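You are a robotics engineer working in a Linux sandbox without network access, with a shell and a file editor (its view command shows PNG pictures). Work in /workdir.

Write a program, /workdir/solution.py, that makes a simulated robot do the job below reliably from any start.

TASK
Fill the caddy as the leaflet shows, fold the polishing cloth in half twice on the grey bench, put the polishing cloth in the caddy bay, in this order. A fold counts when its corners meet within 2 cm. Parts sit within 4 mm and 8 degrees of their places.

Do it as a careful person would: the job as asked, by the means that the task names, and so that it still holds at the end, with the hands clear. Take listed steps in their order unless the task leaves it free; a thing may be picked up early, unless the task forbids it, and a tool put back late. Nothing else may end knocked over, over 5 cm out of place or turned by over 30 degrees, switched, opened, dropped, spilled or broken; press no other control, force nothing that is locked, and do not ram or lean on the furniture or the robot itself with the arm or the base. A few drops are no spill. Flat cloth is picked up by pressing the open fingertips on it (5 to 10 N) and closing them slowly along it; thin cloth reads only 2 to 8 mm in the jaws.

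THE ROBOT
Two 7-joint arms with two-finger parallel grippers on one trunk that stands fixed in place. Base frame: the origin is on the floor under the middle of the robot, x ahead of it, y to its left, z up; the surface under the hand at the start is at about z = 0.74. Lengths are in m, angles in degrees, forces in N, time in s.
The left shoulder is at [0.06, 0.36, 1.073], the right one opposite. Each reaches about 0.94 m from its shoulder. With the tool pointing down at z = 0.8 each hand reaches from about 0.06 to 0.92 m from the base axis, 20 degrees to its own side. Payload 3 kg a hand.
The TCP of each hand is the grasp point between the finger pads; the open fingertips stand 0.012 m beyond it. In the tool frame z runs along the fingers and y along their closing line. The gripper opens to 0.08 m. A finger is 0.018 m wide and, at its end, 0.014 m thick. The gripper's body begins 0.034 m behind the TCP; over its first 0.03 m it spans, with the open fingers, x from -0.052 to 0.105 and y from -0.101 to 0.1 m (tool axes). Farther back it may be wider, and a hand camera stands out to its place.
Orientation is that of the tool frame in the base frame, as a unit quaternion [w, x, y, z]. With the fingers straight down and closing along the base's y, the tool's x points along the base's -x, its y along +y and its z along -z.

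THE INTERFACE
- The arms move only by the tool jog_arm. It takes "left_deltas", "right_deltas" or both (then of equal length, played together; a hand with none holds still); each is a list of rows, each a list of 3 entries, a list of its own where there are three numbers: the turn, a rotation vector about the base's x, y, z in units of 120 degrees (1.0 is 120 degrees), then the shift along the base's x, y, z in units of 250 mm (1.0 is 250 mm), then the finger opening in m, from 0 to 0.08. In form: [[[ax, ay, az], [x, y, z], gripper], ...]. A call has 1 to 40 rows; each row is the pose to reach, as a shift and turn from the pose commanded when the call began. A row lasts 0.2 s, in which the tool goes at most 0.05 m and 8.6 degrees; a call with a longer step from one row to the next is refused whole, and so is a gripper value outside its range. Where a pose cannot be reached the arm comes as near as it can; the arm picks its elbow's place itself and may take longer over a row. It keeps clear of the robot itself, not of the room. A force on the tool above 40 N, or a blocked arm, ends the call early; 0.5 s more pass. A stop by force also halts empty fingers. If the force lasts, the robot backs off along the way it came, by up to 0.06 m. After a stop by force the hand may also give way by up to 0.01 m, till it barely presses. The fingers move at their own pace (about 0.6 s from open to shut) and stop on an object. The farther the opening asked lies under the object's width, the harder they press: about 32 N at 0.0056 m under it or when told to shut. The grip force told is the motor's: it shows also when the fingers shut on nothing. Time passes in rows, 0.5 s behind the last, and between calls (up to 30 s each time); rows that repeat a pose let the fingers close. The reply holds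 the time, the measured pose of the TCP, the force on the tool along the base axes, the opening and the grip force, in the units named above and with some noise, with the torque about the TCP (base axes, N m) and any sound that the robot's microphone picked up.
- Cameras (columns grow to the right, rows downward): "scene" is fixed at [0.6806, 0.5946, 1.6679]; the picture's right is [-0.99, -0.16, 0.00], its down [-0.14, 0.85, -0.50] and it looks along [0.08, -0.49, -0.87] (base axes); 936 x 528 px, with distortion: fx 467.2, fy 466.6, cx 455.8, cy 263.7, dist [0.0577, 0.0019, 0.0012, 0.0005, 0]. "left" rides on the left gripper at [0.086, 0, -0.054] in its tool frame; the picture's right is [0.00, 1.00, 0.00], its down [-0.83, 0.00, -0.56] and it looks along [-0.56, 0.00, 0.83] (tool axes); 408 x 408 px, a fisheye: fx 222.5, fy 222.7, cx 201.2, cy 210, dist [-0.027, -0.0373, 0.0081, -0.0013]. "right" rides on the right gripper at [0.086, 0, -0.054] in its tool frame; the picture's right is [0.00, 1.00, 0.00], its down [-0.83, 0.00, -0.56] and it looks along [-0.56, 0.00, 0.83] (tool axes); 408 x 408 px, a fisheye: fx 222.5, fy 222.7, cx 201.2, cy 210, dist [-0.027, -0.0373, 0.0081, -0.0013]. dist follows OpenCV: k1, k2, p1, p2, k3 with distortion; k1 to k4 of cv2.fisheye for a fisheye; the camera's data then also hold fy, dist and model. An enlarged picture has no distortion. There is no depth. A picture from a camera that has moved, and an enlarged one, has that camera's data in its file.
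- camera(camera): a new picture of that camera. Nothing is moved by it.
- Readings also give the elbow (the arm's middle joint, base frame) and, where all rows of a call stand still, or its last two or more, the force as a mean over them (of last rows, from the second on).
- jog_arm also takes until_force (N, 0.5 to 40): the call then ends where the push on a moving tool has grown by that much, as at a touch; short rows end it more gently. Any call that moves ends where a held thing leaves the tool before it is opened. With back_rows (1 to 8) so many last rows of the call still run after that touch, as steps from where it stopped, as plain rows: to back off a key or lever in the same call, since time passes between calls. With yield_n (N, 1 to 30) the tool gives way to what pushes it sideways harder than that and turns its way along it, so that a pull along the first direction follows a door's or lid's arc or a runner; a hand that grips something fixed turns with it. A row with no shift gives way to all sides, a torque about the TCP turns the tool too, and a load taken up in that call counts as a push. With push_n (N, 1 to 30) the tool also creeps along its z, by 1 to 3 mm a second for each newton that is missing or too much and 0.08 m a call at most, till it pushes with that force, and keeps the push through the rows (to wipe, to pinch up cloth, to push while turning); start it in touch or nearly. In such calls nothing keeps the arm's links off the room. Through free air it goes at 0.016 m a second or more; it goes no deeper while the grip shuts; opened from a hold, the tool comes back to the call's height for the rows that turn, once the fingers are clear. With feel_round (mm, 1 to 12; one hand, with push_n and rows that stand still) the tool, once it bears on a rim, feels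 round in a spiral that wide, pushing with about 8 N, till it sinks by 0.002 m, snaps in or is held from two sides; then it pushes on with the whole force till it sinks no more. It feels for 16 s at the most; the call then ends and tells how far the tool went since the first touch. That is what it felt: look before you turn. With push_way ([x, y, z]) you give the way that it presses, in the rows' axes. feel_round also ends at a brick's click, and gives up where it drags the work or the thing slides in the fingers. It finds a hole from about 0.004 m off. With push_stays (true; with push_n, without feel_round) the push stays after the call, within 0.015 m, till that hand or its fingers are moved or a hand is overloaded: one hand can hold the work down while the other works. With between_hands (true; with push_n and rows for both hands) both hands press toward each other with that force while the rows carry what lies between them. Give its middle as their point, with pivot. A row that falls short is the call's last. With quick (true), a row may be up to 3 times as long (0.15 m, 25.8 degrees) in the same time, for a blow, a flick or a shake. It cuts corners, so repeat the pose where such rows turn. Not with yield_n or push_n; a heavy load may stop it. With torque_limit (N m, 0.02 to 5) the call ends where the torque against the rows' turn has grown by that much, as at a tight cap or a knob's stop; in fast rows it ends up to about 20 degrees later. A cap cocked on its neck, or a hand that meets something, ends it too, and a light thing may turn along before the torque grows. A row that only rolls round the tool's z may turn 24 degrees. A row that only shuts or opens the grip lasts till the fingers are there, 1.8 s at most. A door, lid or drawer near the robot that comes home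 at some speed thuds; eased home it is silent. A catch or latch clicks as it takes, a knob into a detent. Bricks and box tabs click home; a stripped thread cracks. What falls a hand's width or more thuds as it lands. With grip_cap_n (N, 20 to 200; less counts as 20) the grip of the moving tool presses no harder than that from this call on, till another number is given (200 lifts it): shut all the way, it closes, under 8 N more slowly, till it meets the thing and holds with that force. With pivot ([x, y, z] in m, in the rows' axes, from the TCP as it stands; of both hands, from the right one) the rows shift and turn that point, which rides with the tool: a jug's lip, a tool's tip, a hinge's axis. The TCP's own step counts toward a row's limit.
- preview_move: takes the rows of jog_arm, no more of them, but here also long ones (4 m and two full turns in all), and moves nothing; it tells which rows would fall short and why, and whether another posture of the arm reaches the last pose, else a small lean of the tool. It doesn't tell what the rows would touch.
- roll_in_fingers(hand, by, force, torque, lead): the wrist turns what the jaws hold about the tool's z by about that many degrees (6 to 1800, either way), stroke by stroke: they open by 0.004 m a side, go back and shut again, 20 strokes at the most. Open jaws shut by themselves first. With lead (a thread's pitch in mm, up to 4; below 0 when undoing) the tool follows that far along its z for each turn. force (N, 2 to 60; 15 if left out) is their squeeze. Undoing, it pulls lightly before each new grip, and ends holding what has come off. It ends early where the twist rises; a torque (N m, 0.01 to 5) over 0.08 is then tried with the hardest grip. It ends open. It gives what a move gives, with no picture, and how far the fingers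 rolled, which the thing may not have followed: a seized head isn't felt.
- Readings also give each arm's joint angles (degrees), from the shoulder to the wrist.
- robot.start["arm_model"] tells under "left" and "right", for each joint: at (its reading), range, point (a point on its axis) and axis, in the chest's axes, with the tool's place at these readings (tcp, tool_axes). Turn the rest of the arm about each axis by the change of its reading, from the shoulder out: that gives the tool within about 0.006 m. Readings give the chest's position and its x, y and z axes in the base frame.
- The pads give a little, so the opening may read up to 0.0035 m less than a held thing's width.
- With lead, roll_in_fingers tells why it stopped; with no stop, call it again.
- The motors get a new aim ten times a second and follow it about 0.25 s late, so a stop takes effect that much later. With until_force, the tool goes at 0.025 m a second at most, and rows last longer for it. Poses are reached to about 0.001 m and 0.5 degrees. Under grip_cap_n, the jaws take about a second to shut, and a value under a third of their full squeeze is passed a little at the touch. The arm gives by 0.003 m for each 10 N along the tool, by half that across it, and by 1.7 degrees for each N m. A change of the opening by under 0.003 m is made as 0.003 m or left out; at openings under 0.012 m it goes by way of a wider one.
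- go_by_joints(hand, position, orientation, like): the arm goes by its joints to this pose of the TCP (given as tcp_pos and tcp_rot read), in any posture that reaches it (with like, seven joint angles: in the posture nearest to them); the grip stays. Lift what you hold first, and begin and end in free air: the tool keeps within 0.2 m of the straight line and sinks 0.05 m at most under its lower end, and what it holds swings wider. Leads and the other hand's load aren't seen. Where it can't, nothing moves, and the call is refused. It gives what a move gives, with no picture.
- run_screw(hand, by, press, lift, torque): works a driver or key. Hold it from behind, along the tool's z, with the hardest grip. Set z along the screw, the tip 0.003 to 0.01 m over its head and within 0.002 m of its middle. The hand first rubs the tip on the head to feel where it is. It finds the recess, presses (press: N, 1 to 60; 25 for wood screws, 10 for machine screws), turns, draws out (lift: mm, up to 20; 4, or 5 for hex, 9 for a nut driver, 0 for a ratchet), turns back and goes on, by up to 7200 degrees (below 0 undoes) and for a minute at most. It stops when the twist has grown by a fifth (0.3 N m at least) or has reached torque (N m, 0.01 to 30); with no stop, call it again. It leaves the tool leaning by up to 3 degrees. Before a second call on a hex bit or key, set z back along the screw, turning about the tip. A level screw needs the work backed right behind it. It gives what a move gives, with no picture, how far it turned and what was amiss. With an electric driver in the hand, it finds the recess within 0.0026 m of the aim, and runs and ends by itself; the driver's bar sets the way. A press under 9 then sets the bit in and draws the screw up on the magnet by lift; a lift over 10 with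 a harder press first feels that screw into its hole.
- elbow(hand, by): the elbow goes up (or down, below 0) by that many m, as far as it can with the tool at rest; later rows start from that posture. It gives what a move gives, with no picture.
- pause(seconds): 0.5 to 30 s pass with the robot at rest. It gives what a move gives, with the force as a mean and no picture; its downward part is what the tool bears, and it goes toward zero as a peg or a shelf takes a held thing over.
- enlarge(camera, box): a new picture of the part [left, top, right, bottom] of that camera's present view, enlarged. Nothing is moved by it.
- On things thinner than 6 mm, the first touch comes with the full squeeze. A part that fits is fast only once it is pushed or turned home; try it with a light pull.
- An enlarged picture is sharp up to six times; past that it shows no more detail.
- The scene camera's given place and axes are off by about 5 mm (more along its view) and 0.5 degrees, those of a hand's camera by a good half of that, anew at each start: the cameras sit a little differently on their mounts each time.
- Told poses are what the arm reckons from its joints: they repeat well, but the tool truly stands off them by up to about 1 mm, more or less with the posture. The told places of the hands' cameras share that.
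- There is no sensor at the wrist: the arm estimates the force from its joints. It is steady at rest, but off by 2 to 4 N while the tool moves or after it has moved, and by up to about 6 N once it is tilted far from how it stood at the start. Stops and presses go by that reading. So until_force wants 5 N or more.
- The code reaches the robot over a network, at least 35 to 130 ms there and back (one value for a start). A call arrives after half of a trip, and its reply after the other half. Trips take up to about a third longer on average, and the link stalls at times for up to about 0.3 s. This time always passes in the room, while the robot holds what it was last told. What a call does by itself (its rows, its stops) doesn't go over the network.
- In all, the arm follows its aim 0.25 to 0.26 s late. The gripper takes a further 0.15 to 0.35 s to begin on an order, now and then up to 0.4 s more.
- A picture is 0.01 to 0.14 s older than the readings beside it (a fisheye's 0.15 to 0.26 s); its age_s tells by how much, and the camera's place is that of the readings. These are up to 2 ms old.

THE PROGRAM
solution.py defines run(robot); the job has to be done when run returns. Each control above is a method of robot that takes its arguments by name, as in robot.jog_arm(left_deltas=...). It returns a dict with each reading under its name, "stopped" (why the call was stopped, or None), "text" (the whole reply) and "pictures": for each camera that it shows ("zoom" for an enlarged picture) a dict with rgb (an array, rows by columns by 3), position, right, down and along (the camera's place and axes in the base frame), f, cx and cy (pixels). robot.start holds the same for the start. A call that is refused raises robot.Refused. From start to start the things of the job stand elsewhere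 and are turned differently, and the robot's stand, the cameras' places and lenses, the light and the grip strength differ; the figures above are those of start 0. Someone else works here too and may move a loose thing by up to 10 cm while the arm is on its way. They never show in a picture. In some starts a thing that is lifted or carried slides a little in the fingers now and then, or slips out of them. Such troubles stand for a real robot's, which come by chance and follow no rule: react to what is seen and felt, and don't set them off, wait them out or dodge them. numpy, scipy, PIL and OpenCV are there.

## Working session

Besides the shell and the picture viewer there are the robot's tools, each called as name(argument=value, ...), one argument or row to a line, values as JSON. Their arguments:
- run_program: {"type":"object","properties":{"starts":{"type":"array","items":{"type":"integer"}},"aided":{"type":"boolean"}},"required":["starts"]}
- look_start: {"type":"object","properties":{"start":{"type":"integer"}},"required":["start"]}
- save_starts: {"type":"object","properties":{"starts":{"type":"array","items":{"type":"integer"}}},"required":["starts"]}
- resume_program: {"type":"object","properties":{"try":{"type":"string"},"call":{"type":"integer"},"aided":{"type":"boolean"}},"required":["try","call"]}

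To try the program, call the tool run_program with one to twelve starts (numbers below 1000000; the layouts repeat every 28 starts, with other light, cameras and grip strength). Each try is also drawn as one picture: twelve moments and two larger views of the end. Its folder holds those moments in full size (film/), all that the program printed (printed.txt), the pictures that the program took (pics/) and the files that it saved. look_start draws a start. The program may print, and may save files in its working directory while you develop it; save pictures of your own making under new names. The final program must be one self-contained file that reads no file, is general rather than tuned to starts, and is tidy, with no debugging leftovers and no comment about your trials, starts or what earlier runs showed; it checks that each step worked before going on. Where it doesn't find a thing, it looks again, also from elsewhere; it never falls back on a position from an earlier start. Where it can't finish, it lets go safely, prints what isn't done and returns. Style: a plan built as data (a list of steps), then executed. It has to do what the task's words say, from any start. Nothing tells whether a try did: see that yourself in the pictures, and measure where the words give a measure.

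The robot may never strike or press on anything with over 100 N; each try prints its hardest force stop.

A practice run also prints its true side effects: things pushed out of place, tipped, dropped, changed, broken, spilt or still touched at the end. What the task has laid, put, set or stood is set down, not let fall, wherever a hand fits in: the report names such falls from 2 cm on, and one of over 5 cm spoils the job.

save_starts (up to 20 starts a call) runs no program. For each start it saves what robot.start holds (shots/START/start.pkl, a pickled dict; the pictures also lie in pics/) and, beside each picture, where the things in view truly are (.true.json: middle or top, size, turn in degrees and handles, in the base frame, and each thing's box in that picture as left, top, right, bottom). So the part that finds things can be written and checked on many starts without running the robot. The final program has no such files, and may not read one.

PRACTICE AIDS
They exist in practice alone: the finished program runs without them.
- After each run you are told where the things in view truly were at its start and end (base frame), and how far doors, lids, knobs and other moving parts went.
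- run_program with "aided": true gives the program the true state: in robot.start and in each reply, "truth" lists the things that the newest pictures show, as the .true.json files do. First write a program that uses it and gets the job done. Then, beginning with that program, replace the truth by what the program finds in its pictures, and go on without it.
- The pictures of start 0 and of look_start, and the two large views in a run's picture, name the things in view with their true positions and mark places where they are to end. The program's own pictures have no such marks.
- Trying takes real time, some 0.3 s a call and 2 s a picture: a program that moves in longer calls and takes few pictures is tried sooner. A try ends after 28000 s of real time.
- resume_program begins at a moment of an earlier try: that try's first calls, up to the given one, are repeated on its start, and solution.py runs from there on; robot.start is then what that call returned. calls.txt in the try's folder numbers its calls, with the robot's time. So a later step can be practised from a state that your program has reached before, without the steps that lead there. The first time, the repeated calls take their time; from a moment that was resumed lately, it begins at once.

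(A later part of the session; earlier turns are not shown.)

```bash
cd /workdir; cat src/f_fold.py
```

```text
# ---------------------------------------------------------------- handling the cloth

STRIP_OVERHANG = 0.021
CORNER_OVERHANG = 0.032
SPLAY = 10
HALF_SPAN = 0.052
# The stations of a hand: place along its way, height and perhaps lean.
LAY_AWAY = ((0.02, 0.32), (0.17, 0.13), (0.285, 0.04), (0.32, 0.018))
LAY_TOWARD = ((0.33, 0.32), (0.17, 0.13), (0.02, 0.04), (-0.03, 0.018))
FOLD_ARC = ((-0.238, 0.06, 35), (-0.178, 0.115, 15), (-0.128, 0.135, -5), (-0.078, 0.11, -25), (-0.028, 0.06, -35),
            (-0.001, 0.028, -25))
BAY_ARC = ((-0.085, 0.25, 0), (-0.092, 0.205, 0), (-0.058, 0.15, 15), (0.02, 0.075, 20), (0.075, 0.03, 20))


class Handler:
    """The single moves with the cloth: looking, pinching, shoving, scooping and putting down."""

    def __init__(self, rig, bench):
        self.rig, self.bench = rig, bench
        self.last_seen = None
        self.doubted = None    # the cloth's middle when it last seemed to have moved

    @property
    def lane(self):
        """The y at which the cloth is worked on, with room for the left hand beside the caddy."""
        caddy = self.bench.caddy
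        return min(-0.04, caddy.border()[:, 1].min() - 0.18, min(caddy.socket(part)[1] for part in PARTS) - 0.29)

    def look(self):
        """The whole cloth from above: where it was last, or wherever else it turns up."""
        bench = self.bench
        spots = [bench.point(depth, y)[:2] for y in (0, -0.22, 0.25) for depth in (0.2, 0.03)]
        for spot in ([] if self.last_seen is None else [self.last_seen]) + spots:
            for distance in (0.38, 0.4, 0.44):
                picture = bench.look_at("left" if spot[1] > 0.1 else "right", at(spot, BENCH), distance, 0, -10, 0.22)
                cloth = find_cloth(picture, spot, bench.front)
                if cloth is None:
                    break
                spot = self.last_seen = cloth.centre
                if cloth.whole:
                    return cloth
        raise Setback("the cloth is not in sight")

    def workable(self, hand, pose):
        """Whether the hand can work on the bench in this pose, clear of the caddy and its parts."""
        xy, caddy = pose.p[:2], self.bench.caddy
        return (reaches(hand, pose) and 0.02 < xy[0] - self.bench.front < 0.38 and xy[1] > -0.36
                and not caddy.covers(xy, 0.04) and min(length(caddy.socket(part) - xy) for part in PARTS) > 0.15)

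    def hover(self, cloth, poses, span=0.09):
        """Brings the hands over their poses, and makes sure that the cloth is still there."""
        self.rig.go({hand: pose.up(0.08) for hand, pose in poses.items()})
        self.check_place(cloth, poses, span)

    def check_place(self, cloth, poses, span):
        """A tall heap looks different from near by; one that a second look found unmoved passes."""
        if self.doubted is not None and length(cloth.centre - self.doubted) < 0.004:
            return
        hand, pose = next(iter(poses.items()))
        if not lies_as_before(self.rig.look(hand), cloth, pose.p, span, self.bench.front):
            self.doubted = cloth.centre
            raise Setback("the cloth is no longer where it was")

    def holds(self, hand):
        return self.rig.aim[hand].grip == 0 and self.rig.width(hand) > 0.0007

    def check_hold(self, *hands):
        if not all(map(self.holds, hands)):
            raise Undone("the cloth is not in the fingers")

    def pinch(self, cloth, poses, span=0.09):
        """Presses the open fingertips on the cloth, closes them along it and lifts it a little."""
        rig, empty = self.rig, poses
        self.hover(cloth, poses, span)
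        for force in (7, 9, 10):
            rig.move({hand: [rig.aim[hand].but(grip=pose.grip), pose.up(0.006)] for hand, pose in empty.items()}, step=0.03)
            rig.press(empty, force, 7)
            for _ in range(3):
                if not rig.travel({hand: rig.aim[hand].but(grip=0) for hand in empty}, rest=1, push_n=force, grip_cap_n=60):
                    break
            rig.travel({hand: pose.but(grip=0).up(0.025) for hand, pose in empty.items()}, step=0.01, rest=2)
            empty = {hand: pose for hand, pose in poses.items() if not self.holds(hand)}
            if not empty:
                return
        rig.move({hand: pose.but(grip=0).up(0.006) for hand, pose in poses.items()}, step=0.01)
        self.release(poses, 0.03)
        raise Setback("the fingers come up without the cloth")

    def shove(self, hand, cloth, path):
        """Presses the open fingers on the cloth at the first pose, and slides it with them through the others."""
        rig = self.rig
        self.hover(cloth, {hand: path[0]}, 0.09 if cloth.area > 0.035 else 0.03)
        rig.move({hand: path[0].up(0.006)}, step=0.02)
        rig.press([hand], 7, 7)
        rig.move({hand: [pose.level(rig.aim[hand].p[2]) for pose in path[1:]]}, step=0.02, turn=7, push_n=7)
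        rig.move({hand: rig.aim[hand].up(0.06)}, rest=2)
        self.last_seen = cloth.centre + path[-1].p[:2] - path[0].p[:2]

    def pat(self, hand, cloth, pose, force):
        """Presses the cloth flat under the fingertips."""
        rig = self.rig
        self.hover(cloth, {hand: pose})
        rig.move({hand: pose}, step=0.02)
        rig.press([hand], force, 6)
        rig.move({hand: rig.aim[hand].up(0.06)}, step=0.02, rest=2)

    @staticmethod
    def facing_away(hand, p, lean, splay=0):
        """The shut hand with its camera on the outer side, leaning along x and splayed from the other hand."""
        return Pose.pitched(p, -90 * SIDE[hand], splay, 0).tipped((lean, 0))

    def scoop(self, cloth, places, splay=0):
        """Takes what hangs over the front edge by its two faces; places gives each hand's y."""
        rig, front = self.rig, self.bench.front
        poses = {hand: self.facing_away(hand, self.bench.point(-0.001, y, 0.007), np.interp(front, [0.28, 0.33], [29, 35]),
                                        splay) for hand, y in places.items()}

        def stage(behind, opening, back=0.0):
            return {hand: pose.shifted(-behind * pose.axes[:, 2] - [back, 0, 0]).but(grip=opening)
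                    for hand, pose in poses.items()}

        start = stage(0.004, 0.056, 0.012)
        apart = {hand: pose.shifted([0.02, 0.07 * SIDE[hand], 0.13]) for hand, pose in start.items()}
        rig.go({hand: pose.shifted([0.05, 0, 0.02]).but(lean=(0, 0)) for hand, pose in apart.items()})
        for hand, pose in apart.items():
            rig.swing(hand, pose, flipped=True)
        rig.move({hand: pose.up(0.08) for hand, pose in start.items()}, rest=2)
        self.check_place(cloth, start, 0.09)
        rig.move(start, step=0.03)
        for behind, opening in ((0.004, 0.056), (0.004, 0.03), (0.012, 0.024)):
            rig.move(stage(behind, opening))
        rig.move(stage(0.012, 0), grip_cap_n=40)
        if not all(map(self.holds, places)):
            rig.move({hand: [rig.aim[hand].but(grip=0.056), stage(0.004, 0.056, 0.03)[hand]] for hand in places})
            rig.move({hand: [pose.up(0.03), pose.up(0.08)] for hand, pose in stage(0.02, 0.056, 0.03).items()})
            raise Setback("the fingers missed what hangs over the edge")

    def between(self, depth, height, span, lean=0.0):
        """The poses in which the two hands hold the cloth square across the lane."""
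        return {hand: over_bench(hand, Pose(self.bench.point(depth, self.lane + SIDE[hand] * span / 2, height),
                                            -90 * SIDE[hand], (lean, 0), 0)) for hand in HANDS}

    def carry(self, span, stations, step):
        """Carries the cloth in both hands through the stations: depth, height and perhaps lean."""
        poses = [self.between(depth, height, span, *lean) for depth, height, *lean in stations]
        self.rig.move({hand: [pair[hand] for pair in poses] for hand in HANDS}, step=step)
        self.check_hold(*HANDS)

    def release(self, hands, opening, away=(0, 0, 0.01)):
        rig = self.rig
        rig.travel({hand: rig.aim[hand].but(grip=opening) for hand in hands})
        rig.move({hand: [rig.aim[hand].shifted(away), rig.aim[hand].shifted(away).up(0.04)] for hand in hands}, step=0.01)

    def put_down(self):
        """Lays whatever the hands still hold on the bench, and takes them away."""
        rig, bench = self.rig, self.bench
        holding = [hand for hand in HANDS if self.holds(hand)]
        for hand in HANDS:
            if hand not in holding:
                rig.travel({hand: rig.aim[hand].but(grip=0.04)})
                if len(holding) == 1:
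                    rig.park(hand)
        if len(holding) == 2:
            self.carry(length(rig.aim["left"].p - rig.aim["right"].p), [(0.08, 0.25), (0.25, 0.025)], 0.03)
        elif holding:
            hand = holding[0]
            path = [Pose(bench.point(0.17, self.lane - 0.02 + SIDE[hand] * y, height), -90 * SIDE[hand], grip=0)
                    for y, height in ((-0.14, 0.42), (0.14, 0.14), (0.16, 0.03))]
            rig.move({hand: [over_bench(hand, pose) for pose in (rig.aim[hand].level(BENCH + 0.42), *path)]}, step=0.03)
        if holding:
            self.release(holding, 0.04)
            self.last_seen = bench.point(0.17, self.lane)[:2]


class Spreader:
    """Gets the cloth to lie flat and square in the lane, however it lies at first."""

    def __init__(self, handler):
        self.handler, self.rig, self.bench = handler, handler.rig, handler.bench
        self.tried = []
        self.free_side = 180    # the way from the side that hung free when the cloth was last laid out

    def spread(self):
        relaid = squared = 0
        for laid in range(16):
            cloth = self.handler.look()
            smooth = cloth.is_flat and max(corner.flaw for corner in cloth.quad()) < 1.65 + 0.1 * laid
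            if self.bench.caddy.covers(cloth.centre, 0.04):
                self.fetch(cloth)
            elif smooth and abs(cloth.skew) < 0.01 + 0.004 * squared:
                return
            elif smooth:
                squared += 1
                self.square_up(cloth)
            elif relaid < 5 and any(self.relay(cloth, way) for way in (self.free_side, 180 - self.free_side)):
                relaid += 1
            else:
                relaid = 0
                self.peel(cloth)
        raise Setback("the cloth does not come to lie flat")

    def fetch(self, cloth):
        """Lifts the cloth off the caddy and lays it in the lane."""
        spot = cloth.centre
        self.handler.pinch(cloth, {"left": within_reach("left", Pose(at(spot, CADDY_FLOOR + 0.02), self.bench.caddy.yaw, grip=0.05))}, 0.02)
        self.handler.put_down()

    def draw_in(self, cloth):
        """Slides the cloth to where both hands reach all of it."""
        handler = self.handler
        shift = np.array([min(self.bench.front + 0.19, 0.64), handler.lane + 0.04]) - cloth.centre
        shift[0] = max(shift[0], self.bench.front + 0.03 - cloth.outline[:, 0].min())
        spot = cloth.centre + unit(shift) * 0.35 * ((cloth.outline - cloth.centre) @ unit(shift)).max()
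        hand = "left" if spot[1] > 0 else "right"
        yaw = azimuth(hand, spot) + (angle_of(shift) - azimuth(hand, spot) + 90) % 180 - 90
        pitch = least_pitch(hand, [at(spot, TOUCH), at(spot + shift, TOUCH)], yaw) or 0
        handler.shove(hand, cloth, [Pose.pitched(at(xy, TOUCH), yaw, pitch) for xy in (spot, spot + shift)])

    @staticmethod
    def edge_pinch(corner, index):
        """The pose that pinches up one edge right by the corner, with the camera on the corner's side."""
        along, inward = corner.edges[index], corner.edges[1 - index]
        return Pose(at(corner.tip + 0.02 * along + 0.014 * inward, TOUCH), angle_of(along), grip=0.04)

    def peel(self, cloth):
        """Lifts one corner until the next one comes free, takes that too and lays the cloth out from the two."""
        handler, rig = self.handler, self.rig
        corner = min(cloth.corners() or cloth.quad(), key=lambda c: c.flaw - 6 * length(c.tip - cloth.centre)
                     + sum(length(c.tip - tip) < 0.02 for tip in self.tried))
        index = np.argmax(abs(corner.edges[:, 1]))
        first = "left" if corner.edges[index, 1] < 0 else "right"
        pose = self.edge_pinch(corner, index)
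        if not handler.workable(first, pose.up(0.14)) or not handler.workable(first, pose):
            return self.draw_in(cloth)
        self.tried.append(corner.tip)
        handler.pinch(cloth, {first: pose}, 0.03)
        second = other_hand(first)
        for way, pull, height in ((0, 0.055, 0.14), (0, 0.085, 0.16), (-50, 0.14, 0.14), (50, 0.14, 0.14)):
            held = pose.but(p=at(pose.p[:2] + pull * heading(SIDE[first] * (90 + way)), BENCH + height), grip=0)
            held.p[0] = np.clip(held.p[0], self.bench.front + 0.08, self.bench.front + 0.33)
            rig.move({first: within_reach(first, held)}, step=0.025)
            handler.check_hold(first)
            if self.take_next_corner(second, held.p):
                break
        else:
            return handler.put_down()
        self.lay_out(away=corner.edges[1 - index, 0] < 0)

    def take_next_corner(self, hand, held):
        """Looks for a corner at the end of an edge that runs to the held one, and pinches it."""
        handler, bench = self.handler, self.bench
        target = at(held[:2] + [-0.02, 0.22 * SIDE[hand]], BENCH)
        self.rig.go({hand: viewpoint(hand, target + [0, 0.03 * SIDE[hand], 0], 0.28, 0, 0)})
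        cloth = find_cloth(self.rig.look(hand, ring(target, 0.15)), target, bench.front)
        for corner in cloth.corners() if cloth else []:
            leads = corner.chords @ unit(held[:2] - corner.tip)
            index = np.argmax(leads)
            pose = self.edge_pinch(corner, index)
            if (corner.flaw < 2.2 and 0.21 < length(held - at(corner.tip, BENCH)) < 0.3
                    and leads[index] > 0.78 and SIDE[hand] * (pose.p - held)[1] > 0.15 and handler.workable(hand, pose)):
                handler.pinch(cloth, {hand: pose}, 0.025)
                return True
        return False

    def lay_out(self, away):
        """Lifts the cloth by two corners, draws the edge between them straight and trails the cloth on to the bench."""
        handler, rig = self.handler, self.rig
        depth = np.mean([rig.aim[hand].p[0] for hand in HANDS]) - self.bench.front
        handler.carry(0.22, [(depth, 0.2), (0.1, 0.33)], 0.025)
        rig.travel(handler.between(0.1, 0.33, 0.256), step=0.003, until_force=5)
        handler.carry(length(rig.aim["left"].p - rig.aim["right"].p) - 0.003, LAY_AWAY if away else LAY_TOWARD, 0.03)
        handler.release(HANDS, 0.036)
        handler.last_seen = self.bench.point(0.19 if away else 0.13, handler.lane)[:2]
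        self.free_side = 0 if away else 180

    def relay(self, cloth, way):
        """Lays the cloth out anew from its near corners (way 0) or its far ones (180); false if they are not fit."""
        corners = dict(zip(HANDS, sorted(cloth.quad(way)[:2], key=lambda corner: -corner.tip[1])))
        across = corners["left"].tip - corners["right"].tip
        if (cloth.area < 0.6 * CLOTH_SIDE ** 2 or not 0.255 < length(across) < 0.315
                or max(corner.flaw for corner in corners.values()) > 2.4):
            return False
        inward = heading(angle_of(across) - 90 + way)
        poses = {hand: self.edge_pinch(replace(corner, edges=np.array([-SIDE[hand] * unit(across), inward])), 0)
                 for hand, corner in corners.items()}
        if all(self.handler.workable(hand, pose) for hand, pose in poses.items()):
            self.handler.pinch(cloth, poses, 0.04)
            self.lay_out(away=way == 180)
        else:
            self.draw_in(cloth)
        return True

    def square_up(self, cloth):
        """Strokes the two blunt corners of the skewed cloth apart."""
        rig = self.rig
        tips = cloth.tips()[[3, 1] if cloth.skew > 0 else [0, 2]]
        ways = {hand: SIDE[hand] * unit(tips[0] - tips[1]) for hand in HANDS}
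        poses = {hand: over_bench(hand, Pose(at(tip - 0.06 * ways[hand], TOUCH + 0.004), -45 * SIDE[hand], grip=0.002))
                 for hand, tip in zip(HANDS, tips)}
        self.handler.hover(cloth, poses)
        rig.move(poses, step=0.03)
        rig.press(HANDS, 5, 5)
        stroke = 0.002 + 0.38 * abs(cloth.skew)
        rig.move({hand: rig.aim[hand].shifted(at(stroke * ways[hand], 0)) for hand in HANDS}, step=0.005, push_n=5)
        rig.move({hand: rig.aim[hand].up(0.06) for hand in HANDS}, rest=2)


class Folder:
    """Folds the flat cloth in half twice and lays it in the bay."""

    def __init__(self, handler):
        self.handler, self.rig, self.bench = handler, handler.rig, handler.bench
        self.way = 0.0                        # the heading of the side that is to be taken next
        self.size = np.full(2, CLOTH_SIDE)    # along that heading and across it

    def look_at_fold(self):
        """The folded cloth, which must still have its size."""
        cloth = self.handler.look()
        self.way = cloth.facing(self.way)
        hangs = cloth.outline[:, 0].min() < self.bench.front
        if abs(cloth.sides(self.way) - self.size[[1, 0, 1, 0]]).max() > (0.03 if hangs else 0.016):
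            raise Undone("the folded cloth's corners do not meet")
        return cloth

    def note_fold(self, way, size):
        self.way, self.size = way, np.array(size) + 0.005
        self.size = self.look_at_fold().sides(self.way).reshape(2, 2).mean(0)[::-1]

    def fold_once(self):
        """Lifts the cloth by its middle line and draws it back on to the bench over the front edge."""
        handler = self.handler
        cloth = handler.look()
        if not cloth.is_flat:
            raise Undone("the cloth does not lie flat")
        tips = cloth.tips()
        left, right = tips[[0, 3]].mean(0), tips[[1, 2]].mean(0)
        across = unit(left - right)
        poses = {hand: Pose(at(end - SIDE[hand] * 0.02 * across, TOUCH), angle_of(-SIDE[hand] * across), grip=0.044)
                 for hand, end in zip(HANDS, (left, right))}
        if not all(handler.workable(hand, pose) for hand, pose in poses.items()):
            raise Undone("the cloth lies out of reach")
        handler.pinch(cloth, poses)
        span = length(left - right) - 0.04
        end = next((depth for depth in np.arange(0.197, 0.155, -0.01)
                    if all(pose.lean[0] < -20 for pose in handler.between(depth, 0.032, span, -25).values())), 0.157)
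        handler.carry(span, [(cloth.centre[0] - self.bench.front, 0.16), (-0.023, 0.16), (-0.023, 0.045)], 0.03)
        handler.carry(span, [(0.007, 0.03), (0.077, 0.025), (end - 0.03, 0.025), (end, 0.032, -25)], 0.02)
        handler.release(HANDS, 0.012, (0.025, 0, 0.008))
        handler.last_seen = self.bench.point(end - 0.065, handler.lane)[:2]
        self.note_fold(270, (CLOTH_SIDE, CLOTH_SIDE / 2))

    def hang_over(self, by_corner, y):
        """Turns and slides the cloth till the side to be taken, or its left corner, hangs over the front edge."""
        slant, overhang, yaw = (45, CORNER_OVERHANG, 180) if by_corner else (0, STRIP_OVERHANG, 90)
        extent = length(self.size) if by_corner else self.size[0]
        for _ in range(5):
            cloth = self.look_at_fold()
            back = cloth.tips(self.way)[by_corner:2].mean(0)
            turn = 180 - slant - self.way
            if abs(turn) < 3 and abs(back[0] - extent + overhang - self.bench.front) < 0.005 and abs(back[1] - y) < 0.03:
                return cloth, back
            end = Pose(at(self.bench.point(extent / 2 - overhang, y), TOUCH), yaw)
            start = Pose(at(back + heading(self.way + slant) * extent / 2, TOUCH), yaw - turn)
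            turned = [end.shifted([0.05, 0, 0])] if abs(turn) > 20 else []
            self.handler.shove("right", cloth, [start, *turned, end])
            self.way = 180.0 - slant
        raise Setback("the cloth does not come to hang over the edge")

    def fold_again(self):
        """Takes one end of the strip in both hands and lays it on the other."""
        handler, rig, bench = self.handler, self.rig, self.bench
        cloth, far = self.hang_over(False, min(0, handler.lane + 0.07))
        margin = self.size[0] - (far[0] - bench.front)
        y = far[1] + np.tan(np.radians(self.way)) * (bench.front - far[0])
        handler.scoop(cloth, {hand: y + SIDE[hand] * HALF_SPAN for hand in HANDS}, SPLAY)

        def arc(hand, end):
            return [handler.facing_away(hand, at(end + [x, SIDE[hand] * (HALF_SPAN + 0.002)], BENCH + height), lean, SPLAY)
                    for x, height, lean in FOLD_ARC]

        drag = next((shift for shift in np.arange(0, 0.1, 0.01)
                     if all(reaches(hand, pose) for hand in HANDS for pose in arc(hand, far - [shift + 0.015, 0]))), 0.1)
        far = far - [drag, 0]
        rig.move({hand: [rig.aim[hand].shifted([-drag, 0, 0.005]), *arc(hand, far - [margin, 0])[:3]] for hand in HANDS},
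                 step=0.02, rest=2)
        handler.check_hold(*HANDS)
        corners = {hand: self.far_corner(hand, far + [0, SIDE[hand] * self.size[1] / 2]) for hand in HANDS}
        far = np.mean(list(corners.values()), 0)
        rig.move({hand: [within_reach(hand, pose) for pose in arc(hand, [0.7 * x + 0.3 * far[0] - margin, 0] + far * [0, 1])[3:]]
                  for hand, (x, _) in corners.items()}, step=0.018)
        handler.check_hold(*HANDS)
        handler.release(HANDS, 0.016, (0.015, 0, 0.02))
        handler.last_seen = far - [0.07, 0]
        self.note_fold(0, (CLOTH_SIDE / 2, CLOTH_SIDE / 2))

    def far_corner(self, hand, guess):
        """The corner of the strip's far end on this hand's side, seen while the hands hold up the other end."""
        strip = find_cloth(self.rig.look(hand, ring(at(guess, BENCH), 0.07)), guess, self.bench.front)
        tip = strip.corner(np.argmax(strip.outline @ heading(45 * SIDE[hand]))).tip if strip else None
        if tip is None or length(tip - guess) > 0.035:
            raise Undone("the strip's far end is not where it should be")
        return tip

    def crease(self):
        """Presses the second fold flat, so that it does not spring open."""
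        cloth = self.look_at_fold()
        spine = cloth.tips(self.way)[:2].mean(0) + 0.012 * heading(self.way)
        self.handler.pat("right", cloth, Pose(at(spine, TOUCH + 0.006), self.way), 10)

    @staticmethod
    def way_into(caddy):
        """The poses that trail the hanging packet along a diagonal of the bay, away from the sockets."""
        options = []
        for way in caddy.yaw - np.array([45, 135]):
            trail, yaw = heading(way), wrist_yaw("left", caddy.bay, way + 90)
            path = [Pose(at(caddy.bay + trail * along, BENCH + height), yaw, -trail * lean, 0)
                    for along, height, lean in BAY_ARC]
            leaning = [within_reach("left", pose) for pose in path]
            if all(reaches("left", pose) for pose in leaning):
                options.append((leaning[-1].turn_to(path[-1]) + abs(yaw + 60) / 100, leaning))
        if not options:
            raise Unfinished("the bay is out of reach")
        return min(options, key=lambda option: option[0])[1]

    def stow(self):
        """Takes the packet by the corner in which all the cloth's corners lie, and lays it in the bay."""
        handler, rig, bench = self.handler, self.rig, self.bench
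        cloth, back = self.hang_over(True, min(-0.02, handler.lane + 0.05))
        y = back[1] + np.tan(np.radians(self.way) + np.arctan2(*self.size[::-1])) * (bench.front - back[0])
        bench.find_caddy()
        handler.scoop(cloth, {"left": y})
        rig.move({"left": [handler.facing_away("left", bench.point(depth, y, height), lean)
                           for depth, height, lean in ((0.02, 0.1, 25), (0.09, 0.21, 0), (0.09, 0.33, 0))]}, step=0.025)
        for _ in range(3):
            path = self.way_into(bench.caddy)
            rig.move({"left": within_reach("left", path[0].level(BENCH + 0.33))}, step=0.025, turn=6, rest=4)
            caddy = find_caddy(rig.look("left"), bench.front, bench.caddy)
            if caddy and length(caddy.border() - bench.caddy.border()).max() < 0.01:
                break
            bench.find_caddy()
        rig.move({"left": path}, step=0.018)
        handler.check_hold("left")
        handler.release(["left"], 0.02, at(0.01 * heading(path[-1].yaw - 90), 0.025))
        handler.last_seen, self.way = bench.caddy.bay, path[-1].yaw + 45

    def settle(self):
        """Makes sure that the packet lies within the bay's walls, and slides it there if it does not."""
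        for _ in range(3):
            caddy = self.bench.find_caddy()
            cloth = self.look_at_fold()
            if not caddy.covers(cloth.centre, 0):
                raise Undone("the cloth is not in the caddy")
            if abs((cloth.outline - caddy.bay) @ heading([caddy.yaw, caddy.yaw + 90]).T).max() < BAY_SIDE / 2 + 0.004:
                return
            yaw = wrist_yaw("left", caddy.bay, caddy.yaw + 90)
            path = [Pose(at(xy, TOUCH + 0.006), turn, grip=0.06)
                    for xy, turn in ((cloth.centre, cloth.facing(yaw)), (caddy.bay, yaw))]
            self.handler.shove("left", cloth, [within_reach("left", pose) for pose in path])
        raise Setback("the cloth does not come to lie within the bay")

    def smooth(self):
        """Presses the corner flat by which the packet was carried."""
        cloth = self.look_at_fold()
        outward = self.way - 135
        spot = cloth.tips(self.way)[1] - 0.026 * heading(outward)
        pose = Pose(at(spot, TOUCH + 0.012), wrist_yaw("left", spot, outward + 90), grip=0.002)
        self.handler.pat("left", cloth, within_reach("left", pose), 7)
        self.settle()
```

```bash
cd /workdir; cat src/e_parts.py src/g_plan.py
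```

```text
# ---------------------------------------------------------------- the bench

class Bench:
    """What is known of the work place, and the looks that find it out."""

    def __init__(self, rig):
        self.rig = rig
        self.front = None
        self.caddy = None
        self.heap = np.empty((0, 2))
        self.standing = {}
        self.seated = set()

    def point(self, depth, y, height=0.0):
        return np.array([self.front + depth, y, BENCH + height])

    def look_at(self, hand, target, distance, yaw=0.0, pitch=0.0, zoom=None):
        """A picture of the target, enlarged to the given radius around it, if any."""
        pose = viewpoint(hand, target, distance, yaw, pitch, self.rig.aim[hand].grip)
        self.rig.go({hand: pose.level(max(pose.p[2], CLEAR_HEIGHT))})
        return self.rig.look(hand, None if zoom is None else ring(target, zoom))

    def measure(self):
        """Finds the front edge, and from views of it how each hand camera sits on its mount."""
        self.rig.park("left")
        for x, y in ((0.45, -0.05), (0.38, -0.1), (0.55, -0.1), (0.62, -0.2)):
            self.rig.go({"right": Pose.pitched([x, y, 1.02], 0, -15)})
            self.front = find_front(self.rig.look("right"))
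            if self.front:
                break
        else:
            raise Setback("the bench's front edge is not in sight")
        for hand in HANDS[::-1]:
            self.rig.mount[hand], pictures = np.zeros(6), []
            for depth, height, yaw, pitch in ((0.1, 0.3, 0, -15), (0.11, 0.135, 0, -20), (0.14, 0.135, 90, -10),
                                              (0.02, 0.135, 90, -10), (0.03, 0.135, 175, 0)):
                self.rig.go({hand: Pose.pitched(self.point(depth, 0.03 * SIDE[hand], height), -SIDE[hand] * yaw, pitch)})
                pictures.append(self.rig.look(hand))
            self.rig.mount[hand], self.front = fit_mount(pictures, self.front)
            self.rig.park(hand)

    def find_caddy(self):
        views = [(self.point(0.27, 0.33), 0.42, 0), (self.point(0.35, 0.33), 0.45, -30), (self.point(0.2, 0.45), 0.42, 20),
                 (self.point(0.25, 0.18), 0.42, -20)]
        if self.caddy:
            views.insert(0, (at(self.caddy.centre, BENCH), 0.4, 0))
        for target, distance, yaw in views:
            picture = self.look_at("left", target, distance, yaw)
            self.note_heap(picture)
            caddy = find_caddy(picture, self.front, self.caddy if self.seated else None)
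            if caddy:
                self.caddy = caddy
                return caddy
        raise Setback("the caddy is not in sight")

    def note_heap(self, picture):
        view = Map(picture, self.point(0.22, 0), (0.25, 0.4), BENCH + 0.01, 0.005)
        mask = ndimage.binary_opening(view.cloth)
        if mask.sum() > 200 and view.seen[ndimage.binary_dilation(mask, iterations=2)].all():
            self.heap = view.xy[mask]

    def find_part(self, part):
        """Looks where the part was last seen, then all over the bench."""
        views = [("right", self.point(0.2, -0.25), 0.34, -45), ("right", self.point(0.15, -0.05), 0.34, 20),
                 ("right", self.point(0.3, -0.28), 0.36, 30), ("left", self.point(0.15, 0.1), 0.34, -20),
                 ("left", self.point(0.2, 0.38), 0.36, 30), ("left", self.point(0.35, 0.2), 0.38, -30)]
        if part in self.standing:
            xy = self.standing.pop(part)
            hand = "left" if xy[1] > -0.12 else "right"
            views.insert(0, (hand, at(xy, BENCH + 0.04), 0.24, azimuth(hand, xy) - 30))
        for hand, target, distance, yaw in views:
            picture = self.look_at(hand, target, distance, yaw, 14)
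            self.note_heap(picture)
            sightings = {other: find_part(picture, other, self.front) for other in PARTS if other not in self.seated}
            self.standing.update({other: seen.foot[:2] for other, seen in sightings.items() if seen})
            if sightings[part]:
                return sightings[part]
        raise Setback(f"the {part.name} is not in sight")

    def locate_lying(self, hand, part, rough):
        """The lying part at its true height, which two views from different sides give."""
        views = []
        for turn in (-65, 25):
            target = rough.point(part.colour_middle)
            picture = self.look_at(hand, target, 0.23, azimuth(hand, target) + SIDE[hand] * turn)
            rough = find_part(picture, part, self.front, may_stand=False)
            if rough is None:
                raise Setback(f"the {part.name} is no longer where it lay")
            views.append((picture.eye, rough.point(part.colour_middle)))
        floor = min(BENCH + np.arange(0, 0.05, 0.002),
                    key=lambda z: length(cast(*views[0], z + part.radius) - cast(*views[1], z + part.radius)))
        return find_part(picture, part, self.front, floor, may_stand=False) or rough

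    def others(self, part):
        """Where the other parts stand, as far as that is known."""
        places = {**self.standing, **{seated: self.caddy.socket(seated) for seated in self.seated}}
        return {other: xy for other, xy in places.items() if other != part}

    def room_at(self, xy, part):
        """The distance from xy to the nearest known thing other than the part."""
        return length(np.vstack([self.heap, self.caddy.border(), *self.others(part).values()]) - xy).min()

    def clearance(self, pose, part):
        """The gap between the hand and the nearest of the other parts, up to 0.012 m."""
        points = pose.p + HAND_SHAPE @ pose.axes.T
        return min([0.012] + [np.maximum(length(points[:, :2] - xy) - other.radius,
                                         points[:, 2] - CADDY_FLOOR - other.height).min()
                              for other, xy in self.others(part).items()])


# ---------------------------------------------------------------- filling the caddy

class Filler:
    """Brings the parts to their sockets; the right hand passes on what the left one cannot reach."""

    def __init__(self, rig, bench):
        self.rig, self.bench = rig, bench
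        self.foot = np.zeros(3)    # of the held part, in the tool frame
        self.pitch = 0             # with which the hand holds that part upright
        self.caddy_drawn = False

    def seat(self, part):
        bench = self.bench
        if bench.caddy is None:
            bench.find_caddy()
        if part in bench.seated and self.is_seated(part):
            return
        for _ in range(6):
            sighting = bench.find_part(part)
            xy = sighting.foot[:2]
            hand = "left" if xy[1] > -0.12 else "right"
            if not sighting.upright:
                self.stand_up(hand, part, sighting)
            elif hand == "right" or not reaches("left", Pose(at(xy, BENCH + 0.06), azimuth("left", xy))):
                self.pick(hand, part, xy)
                self.stand_on_bench(hand, part)
            else:
                self.insert(part, xy)
                if self.is_seated(part):
                    return
        raise Setback(f"the {part.name} does not come to stand in its socket")

    def is_seated(self, part):
        socket = self.bench.find_caddy().socket(part)
        picture = self.bench.look_at("left", at(socket, CADDY_TOP + 0.02), 0.22, azimuth("left", socket), 12)
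        if not stands_in(picture, part, socket):
            self.bench.seated.discard(part)
        return part in self.bench.seated

    def grasp(self, hand, part, foot, pitch=None):
        """The yaw and pitch that hold the part upright on that spot, with the hand clear of the other parts."""
        points, options = [foot + UP * (part.grip_height + rise) for rise in (0, 0.11)], []
        for turn in range(-60, 61, 10):
            yaw = azimuth(hand, foot) + turn
            lean = least_pitch(hand, points, yaw) if pitch is None else pitch
            if lean is not None and all(reaches(hand, Pose.pitched(p, yaw, lean)) for p in points):
                gap = self.bench.clearance(Pose.pitched(points[0], yaw, lean), part)
                options.append((abs(lean) + abs(turn) / 5 - 1500 * gap, yaw, lean))
        if not options:
            raise Setback(f"the {hand} hand cannot hold the {part.name} there")
        return min(options)[1:]

    def pick(self, hand, part, xy, pitch=None):
        """Takes the standing part from above, looking again on the way; notes where its foot is in the tool."""
        bench, rig = self.bench, self.rig
        yaw, self.pitch = self.grasp(hand, part, at(xy, BENCH), pitch)
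        pose = Pose.pitched(at(xy, BENCH + part.grip_height), yaw, self.pitch, 2 * part.radius + 0.036)
        rig.go({hand: pose.up(0.075)})
        sighting = find_part(rig.look(hand), part, bench.front)
        if not sighting or not sighting.upright or length(sighting.foot[:2] - xy) > 0.02:
            raise Setback(f"the {part.name} is no longer where it was")
        pose = pose.but(p=at(sighting.foot, pose.p[2]))
        rig.move({hand: pose.up(part.height - part.grip_height + 0.02)})
        self.take(hand, part, pose, sighting.foot)

    def take(self, hand, part, pose, foot):
        rig = self.rig
        if rig.feel(hand, pose, 8) and rig.aim[hand].p[2] > pose.p[2] + 0.005:
            raise Setback(f"the fingers met something above the {part.name}")
        rig.grip(hand, 0, grip_cap_n=40)
        if abs(rig.width(hand) - 2 * part.radius) > 0.005:
            rig.grip(hand, pose.grip)
            raise Setback(f"the fingers missed the {part.name}")
        held = rig.measured(hand)
        self.foot = (foot - held.p) @ held.axes * [1, 0, 1]

    def holding_at(self, hand, part, place):
        """The pose that holds the part upright with its foot at the place."""
        pose = Pose.pitched(place, *self.grasp(hand, part, place, self.pitch), 0)
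        return pose.shifted(-pose.axes @ self.foot)

    def foot_now(self, hand):
        held = self.rig.measured(hand)
        return held.p + held.axes @ self.foot

    def carry(self, hand, pose):
        self.rig.go({hand: pose}, clear=BENCH + 0.115 - (pose.axes @ self.foot)[2])

    def let_go(self, hand, part):
        self.rig.grip(hand, 2 * part.radius + 0.022)
        self.rig.move({hand: self.rig.aim[hand].level(CLEAR_HEIGHT)})

    def stand_on_bench(self, hand, part):
        """Stands the held part on a free spot that both hands reach."""
        bench = self.bench
        spots = [bench.point(depth, y) for depth in np.arange(0.08, 0.2, 0.03) for y in np.arange(-0.09, 0.1, 0.03)]
        spot = max(spots, key=lambda p: min(bench.room_at(p[:2], part), 0.085) - 0.1 * length(p - bench.point(0.08, 0)))
        pose = self.holding_at(hand, part, spot)
        self.carry(hand, pose.up(0.025))
        if not self.rig.feel(hand, pose.up(-0.015)):
            raise Setback(f"the {part.name} did not come down on the bench")
        self.let_go(hand, part)
        bench.standing[part] = spot[:2]

    def stand_up(self, hand, part, rough):
        """Takes the lying part with the camera toward its top, and stands it on the bench."""
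        rig = self.rig
        sighting = self.bench.locate_lying(hand, part, rough)
        spot = sighting.point(0.045) + UP * max(0, 0.014 - part.radius)
        outward = azimuth(hand, spot)
        twist = SIDE[hand] * (wrist_yaw(hand, spot, angle_of(-sighting.axis)) - outward)
        pose = within_reach(hand, Pose(spot, outward + SIDE[hand] * np.clip(twist, -199, 109), grip=2 * part.radius + 0.024))
        rig.go({hand: pose.up(0.035)})
        self.take(hand, part, pose, sighting.foot)
        self.pitch = pose.lean @ heading(pose.yaw) - 90
        self.stand_by_edge(hand, part)

    def stand_by_edge(self, hand, part):
        """Stands a part that is held from its side; the hand lies level for it, off the bench's front edge."""
        bench, rig = self.bench, self.rig
        spot = max((bench.point(0.04, y) for y in np.arange(-0.06, 0.07, 0.03)),
                   key=lambda p: min(bench.room_at(p[:2], part), 0.1) - 0.1 * abs(p[1]))
        pose = Pose.pitched(spot, -210 * SIDE[hand], self.pitch, 0)
        pose = pose.shifted(-pose.axes @ self.foot)
        over = Pose(at(spot, BENCH + 0.22), -180 * SIDE[hand], grip=0)
        rig.go({hand: over}, clear=BENCH + 0.16)
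        if not rig.swing(hand, pose.up(0.12), flipped=True):
            raise Setback(f"the hand cannot turn the {part.name} upright")
        rig.move({hand: pose.up(0.025)}, step=0.025)
        if not rig.feel(hand, pose.up(-0.02)):
            raise Setback(f"the {part.name} did not come down on the bench")
        rig.grip(hand, 0.07)
        back = rig.aim[hand].shifted(-0.045 * pose.axes[:, 2])
        rig.move({hand: [back, back.up(0.14)]}, step=0.025)
        rig.swing(hand, over)
        bench.standing[part] = spot[:2]

    def put_down(self, part):
        """Stands the part on the bench if a hand still holds it, and takes the hands away."""
        for hand in HANDS:
            if self.rig.aim[hand].grip == 0 and self.rig.width(hand) > part.radius:
                (self.stand_on_bench if self.pitch > -45 else self.stand_by_edge)(hand, part)
        self.rig.park(*HANDS)

    def draw_caddy(self, socket):
        """Takes the caddy by a wall and slides it a little nearer."""
        rig, caddy = self.rig, self.bench.find_caddy()
        walls = [(caddy.point(along, across), caddy.yaw + turn + flip) for flip in (0, 180)
                 for along, across, turn in ((-0.098, -0.05, 90), (0.098, -0.05, 90), (0, -0.126, 0))]
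        poses = [Pose(at(xy, CADDY_FLOOR + 0.017), wrist_yaw("left", xy, yaw), grip=0.034) for xy, yaw in walls]
        pose = min(poses, key=lambda p: length(p.p - SHOULDER["left"]) + (not reaches("left", p)))
        rig.go({"left": within_reach("left", pose.up(0.035))})
        if rig.feel("left", within_reach("left", pose), 8):
            raise Setback("the fingers met something above the caddy's wall")
        rig.grip("left", 0, grip_cap_n=30)
        self.caddy_drawn = rig.width("left") > 0.0007
        if self.caddy_drawn:
            rig.travel({"left": rig.aim["left"].shifted(at(-0.04 * heading(azimuth("left", socket)), 0))}, step=0.008)
        rig.grip("left", 0.02)
        self.bench.find_caddy()

    def insert(self, part, xy):
        """The left hand lines the part's foot up with the socket by sight and lowers it in."""
        bench, rig = self.bench, self.rig
        socket = bench.find_caddy().socket(part)
        if not self.caddy_drawn and not reaches("left", Pose.pitched(at(socket, 0.8), azimuth("left", socket), 22)):
            self.draw_caddy(socket)
            socket = bench.caddy.socket(part)
        self.pick("left", part, xy, self.grasp("left", part, at(socket, CADDY_FLOOR))[1])
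        for nudge in [np.zeros(2)] * 3 + list(0.0015 * heading(np.arange(0, 360, 60))):
            above = self.holding_at("left", part, at(socket, CADDY_FLOOR)).up(0.06)
            if length(above.p - rig.aim["left"].p) > 0.01:
                self.carry("left", above)
            foot = self.foot_now("left")
            picture = rig.look("left", np.vstack([ring(foot, 0.035), ring(at(socket, CADDY_TOP), 0.03)]))
            seen = find_socket(picture, part, socket)
            if seen is None:
                self.carry("left", above.up(0.08))
                socket = bench.find_caddy().socket(part)
                continue
            socket, foot, held = seen, find_foot(picture, part, foot), rig.measured("left")
            if foot is not None:
                self.foot = (foot - held.p) @ held.axes
            if self.lower_into(at(socket + nudge, CADDY_TOP)):
                self.let_go("left", part)
                bench.standing.pop(part, None)
                bench.seated.add(part)
                return
        raise Setback(f"the {part.name} does not go into its socket")

    def lower_into(self, mouth):
        """Lowers the foot through the mouth; where it meets the rim instead, learns its height and lifts it again."""
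        rig = self.rig
        for _ in range(3):
            miss = mouth + UP * 0.018 - self.foot_now("left")
            if length(miss[:2]) > 0.0003 or abs(miss[2]) > 0.002:
                rig.move({"left": rig.aim["left"].shifted(miss)}, step=0.015, rest=2)
        rig.feel("left", rig.aim["left"].up(-0.046))
        depth = CADDY_TOP - self.foot_now("left")[2]
        if depth > 0.012:
            return True
        if abs(depth) > 0.003:
            self.foot = self.foot + UP * depth @ rig.measured("left").axes
        rig.move({"left": rig.aim["left"].up(0.04)}, rest=2)
        return False
# ---------------------------------------------------------------- the plan

ATTEMPTS = 8
FRESH_STARTS = 3


@dataclass(frozen=True)
class Step:
    task: str
    act: Callable         # does the step, and checks that it worked
    let_go: Callable      # frees the hands safely after a setback
    restart: bool = False  # whether the work goes on from here when a later step finds the cloth undone


def make_plan(rig):
    bench = Bench(rig)
    filler, handler = Filler(rig, bench), Handler(rig, bench)
    spreader, folder = Spreader(handler), Folder(handler)
    return [
        Step("measure the bench's edge and the hand cameras", bench.measure, partial(rig.park, *HANDS)),
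        *(Step(f"stand the {part.name} in its socket", partial(filler.seat, part), partial(filler.put_down, part))
          for part in PARTS),
        Step("spread the cloth out", spreader.spread, handler.put_down, restart=True),
        Step("fold the cloth in half", folder.fold_once, handler.put_down),
        Step("fold the cloth in half again", folder.fold_again, handler.put_down),
        Step("press the fold flat", folder.crease, handler.put_down),
        Step("lay the cloth in the bay", folder.stow, handler.put_down),
        Step("see that the cloth lies within the bay", folder.settle, handler.put_down),
        Step("press its corners flat", folder.smooth, handler.put_down),
    ]


def execute(plan, refused):
    """Works through the plan; gives the steps that are not done."""
    index, setbacks, fresh_starts = 0, Counter(), 0
    while index < len(plan):
        step = plan[index]
        try:
            step.act()
            print("Done:", step.task)
            index += 1
        except (Setback, Unfinished, refused) as trouble:
            print(f"Trouble ({step.task}): {trouble}")
            for _ in range(ATTEMPTS):
                with suppress(Setback, refused):
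                    step.let_go()
                    break
            setbacks[index] += 1
            if isinstance(trouble, Undone) and not step.restart:
                index = next(i for i, earlier in enumerate(plan) if earlier.restart)
                setbacks, fresh_starts = Counter(), fresh_starts + 1
            if isinstance(trouble, Unfinished) or setbacks[index] >= ATTEMPTS or fresh_starts > FRESH_STARTS:
                break
    return plan[index:]


def run(robot):
    rig = Rig(robot)
    left_over = execute(make_plan(rig), robot.Refused)
    with suppress(Setback, robot.Refused):
        rig.park(*(hand for hand in HANDS if rig.aim[hand].grip > 0))
    for step in left_over:
        print("Not done:", step.task)
    if not left_over:
        print("The job is done.")
```

```bash
cd /workdir; cat dev/dbg.py; cat dev/t5.py; cat dev/ed.py; cat dev/sum.sh; cat dev/mk.sh; ls runs | tail -30
```

```text
# ======== debugging overlay
import time as _time, pickle as _pickle, traceback as _tb
_LOG=open("log.txt","w"); _print=print
def print(*a,**k):
    _print(*a,file=_LOG,flush=True)
    if not str(a[0] if a else "").startswith(" "): _print(*a)
class Spy:
    def __init__(s, robot): s._r=robot; s.start=robot.start; s.Refused=robot.Refused; s.truth={t["name"]:t for t in robot.start.get("truth") or []}; s.n=0; s.base=0; s.t0=_time.time(); s.quiet=False
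    def __getattr__(s, name):
        f=getattr(s._r,name)
        def call(**k):
            try: r=f(**k); s.n+=1
            except s.Refused as e: print("  REFUSED",name,str(e)[:200]); raise
            new={t["name"]:t for t in r.get("truth") or []}; s.fresh=new or getattr(s,"fresh",{}); s.truth.update(new)
            if name=="jog_arm":
                hs=[h for h in HANDS if h+"_deltas" in k]; o={a:b for a,b in k.items() if "deltas" not in a}
                print(f"  #{s.n+s.base} t={r['t']} real={_time.time()-s.t0:.0f} n={len(k[hs[0]+'_deltas'])}",o or ""," | ".join(f"{h[0]} {r[h+'_tcp_pos']} F{r[h+'_force']} w{r[h+'_grip_width']} ey{r[h+'_elbow'][1]:.2f}" for h in hs),(r["stopped"] or "")[:110],*[l[:160] for l in r["text"].split("\n") if not l.startswith(("t:","left_","right_","chest","stopped","left joints","right joints"))])
            elif name=="go_by_joints": h=k["hand"]; print(f"  #{s.n+s.base} joints {h}",np.round(k["like"]).tolist(),"->",r[h+"_joint angles"],r[h+"_tcp_pos"],r["stopped"] or "")
            else: print(f"  #{s.n+s.base} {name}",k if name!="preview_move" else r["text"][:200])
            return r
        return call
def _show(x):
    if isinstance(x,np.ndarray): return str(x.round(4).tolist()) if x.size<20 else f"<{x.shape}>"
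    if isinstance(x,(Sighting,Caddy)): return str({k:_show(v) for k,v in vars(x).items()})
    if isinstance(x,Part): return x.name
    if isinstance(x,(tuple,list)): return "("+", ".join(map(_show,x))+")"
    if isinstance(x,float): return f"{x:.4f}"
    return repr(x) if isinstance(x,(int,str,bool,np.bool_,type(None))) else type(x).__name__
def _log(name):
    f=globals()[name]
    def g(*a,**k):
        r=f(*a,**k); extra=""
        part=next((x for x in a if isinstance(x,Part)),None); T=SPY.truth
        if name=="find_part" and r is None: return r
        if name in("find_part","find_foot") and part.name in T: t=T[part.name]; extra=f"TRUE {t['centre']} tilt {t['tilt']} z {t['foot_top_z']}"
        if name=="find_caddy" and "care caddy" in T: extra=f"TRUE {T['care caddy']['centre']} {T['care caddy']['yaw']}"
        print("   >",name,part.name if part else "",_show(a[2]) if name in("find_foot","find_socket") else "","->",_show(r),extra); return r
    globals()[name]=g
for _n in ("find_front","fit_mount","find_caddy","find_socket","find_part","find_foot","stands_in"): _log(_n)
def spy(robot):
    global SPY
    SPY=Spy(robot); return SPY
import os as _os
_CL=[0]
def _truth():
    t=SPY.truth.get("polishing cloth")
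    if not t: return None,""
    oc=np.array(t["own_corners"]); d=length(oc[:,None]-oc[None]); pair=lambda a,b,c,e: round(1000*max(d[a,b],d[c,e]))
    return oc,f"TRUE {(oc*1000).round().astype(int).tolist()} top {t['top_z']} sides {(1000*length(oc-np.roll(oc,-1,0))).round().astype(int).tolist()} diag {round(1000*d[0,2])},{round(1000*d[1,3])} fold1 {min(pair(0,1,2,3),pair(0,3,1,2))} worst {round(1000*d.max())}"
def _draw(c,truth,half=0.22):
    v=c.view; im=np.ascontiguousarray(np.clip(v.rgb*1.2,0,255)[...,::-1].astype(np.uint8)); im[~v.seen]//=2
    P=lambda xy: tuple(int(round(a)) for a in v.index(np.asarray(xy)[:2])[::-1])
    for p in c.outline[::4]: im[P(p)[::-1]]=(0,255,0)
    for k in c.corners():
        for e in k.edges: cv2.line(im,P(k.tip),P(k.tip+e*0.02),(255,255,0),1)
        cv2.putText(im,f"{k.flaw:.1f}",P(k.tip-(k.edges.sum(0))*0.014),0,0.5,(0,255,255),1)
    for t in (truth if truth is not None else []): cv2.circle(im,P(t),4,(255,0,255),1)
    cx,cy=P(c.centre); n=int(half/v.cell)
    return np.pad(im,((n,n),(n,n),(0,0)))[cy:cy+2*n,cx:cx+2*n]
_fc=find_cloth
def find_cloth(picture,*a,**k):
    c=_fc(picture,*a,**k); oc,txt=_truth()
    if c is None: print("   > cloth None",txt); return c
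    cv2.imwrite(f"c{SPY.n+SPY.base:03d}.png",_draw(c,oc))
    print(f"   > cloth c{SPY.n+SPY.base:03d} whole {c.whole} area {c.area:.4f} tips {(c.tips()*1000).round().astype(int).tolist()} sides {(c.sides()*1000).round().astype(int).tolist()} flaw {[round(float(k.flaw),1) for k in c.quad()]} skew {c.skew*1000:.0f}\n        ",txt)
    return c
def _trace(cls,*names):
    for name in names:
        def wrapd(f,name=name):
            def g(*a,**k):
                print(f" == {name} at call {SPY.n+SPY.base} real {_time.time()-SPY.t0:.0f}",*[x.name for x in a if isinstance(x,Part)]); save_state()
                return f(*a,**k)
            return g
        setattr(cls,name,wrapd(getattr(cls,name)))
STATE={}
def _keep(cls):
    init=cls.__init__
    def g(self,*a): init(self,*a); STATE[cls.__name__]=self
    cls.__init__=g
for _c in (Rig,Bench,Filler,Handler,Spreader,Folder): _keep(_c)
def save_state():
    b,r,f=STATE["Bench"],STATE["Rig"],STATE["Folder"]
    d=dict(front=b.front,mount=dict(r.mount),caddy=b.caddy and (b.caddy.centre,b.caddy.yaw),aim={h:vars(p) for h,p in r.aim.items()},t=r.reading["t"],
           last_seen=STATE["Handler"].last_seen,way=f.way,size=f.size,heap=b.heap,standing={p.name:v for p,v in b.standing.items()},seated=[p.name for p in b.seated])
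    STATE.setdefault("all",{})[SPY.n+SPY.base]=d; _pickle.dump(STATE["all"],open("state.pkl","wb"))
def restore(d,call):
    b,r=STATE["Bench"],STATE["Rig"]; SPY.base=call
    b.front=d["front"]; r.mount=d["mount"]; b.caddy=d["caddy"] and Caddy(*d["caddy"]); r.aim={h:Pose(**v) for h,v in d["aim"].items()}; b.heap=d["heap"]
    b.standing={p:d["standing"][p.name] for p in PARTS if p.name in d["standing"]}; b.seated={p for p in PARTS if p.name in d.get("seated",[q.name for q in PARTS])}
    STATE["Handler"].last_seen=d["last_seen"]; STATE["Folder"].way=d["way"]; STATE["Folder"].size=d["size"]
def resume(robot,*points):
    """points: (run, call, first step); the one whose pose fits is taken"""
    rig=Rig(spy(robot)); plan=make_plan(rig); opts=[]
    for name,call,step in points:
        S=_pickle.load(open(f"/workdir/runs/{name}/state.pkl","rb")); d=S[min(S,key=lambda c:abs(c-call))]
        opts.append((sum(length(d["aim"][h]["p"]-rig.aim[h].p) for h in HANDS),call,step,d,name))
    miss,call,step,d,name=min(opts,key=lambda o:o[0]); here=rig.aim; restore(d,call)
    import json
    SPY.start=dict(SPY.start,pictures={h:dict({k:(np.array(v) if isinstance(v,list) else v) for k,v in json.load(open(f"/workdir/runs/{name}/pics/000_{h}.json")).items()},rgb=np.zeros((408,408,3))) for h in HANDS})
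    if miss>0.005: print("POSE DIFFERS",miss); rig.aim={h:p.but(grip=max(0.002,rig.width(h))) for h,p in here.items()}
    return rig,plan,step
_trace(Spreader,"spread","peel","draw_in","relay","square_up","fetch","take_next_corner","lay_out")
_trace(Folder,"fold_once","fold_again","crease","stow","smooth","settle"); _trace(Handler,"scoop","put_down"); _trace(Filler,"seat","draw_caddy","insert","stand_up")
_p2=print
def print(*a,**k): _p2(*([" "+a[0],*a[1:]] if a and str(a[0]).startswith("Done:") else a))
_run=run
def run(robot):
    _run(spy(robot)); robot.camera(camera="scene"); print(_truth()[1][-40:],"calls",SPY.n)
def sub(f,a,b,n=1):
    s=open('/workdir/src/'+f).read(); assert s.count(a)>=1,(f,a); open('/workdir/src/'+f,'w').write(s.replace(a,b) if n==0 else s.replace(a,b,n))
def between(f,a,b,new):
    s=open('/workdir/src/'+f).read(); i=s.index(a); j=s.index(b,i) if b else len(s); open('/workdir/src/'+f,'w').write(s[:i]+new+s[j:])
#!/bin/bash
# sum.sh runprefix : fold errors by stage
for r in /workdir/runs/$1_*; do python3 - $r <<'P'
import re,sys
L=open(sys.argv[1]+'/log.txt').read().split('\n'); out=[]; last=''
for i,l in enumerate(L):
    m=re.search(r'^ +TRUE .*fold1 (\d+) worst (\d+)',l)
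    if m and 'whole True' in L[i-1]: last=m[2] if int(m[2])<60 else m[1]
    m=re.match(r' == (\w+) at call (\d+)',l)
    if m and m[1] in('fold_again','crease','stow','smooth'): out.append(f"{last} {m[1][:6]}@{m[2]}")
    elif m and m[1] not in('seat','insert','take_next_corner','scoop','settle','lay_out'): out.append(f"{m[1][:6]}@{m[2]}")
    elif l.startswith('Trouble'): out.append('!!'+l.split('): ',1)[1][:44].replace('stopped in row','row'))
print(sys.argv[1].split('_')[-1],' '.join(out),last)
P
done
#!/bin/bash
cd /workdir; cat src/[a-z]_*.py "$@" > solution.py; python3 -c "import ast;ast.parse(open('/workdir/solution.py').read())"
049_start12
050_start1
051_start12
052_start13
052_start14
052_start19
052_start2
052_start22
052_start3
052_start4
052_start6
053_start14
054_start112
054_start113
054_start117
054_start119
054_start120
054_start121
054_start122
054_start123
054_start124
054_start127
054_start128
054_start129
055_start140
055_start142
055_start144
055_start152
055_start155
055_start162
```

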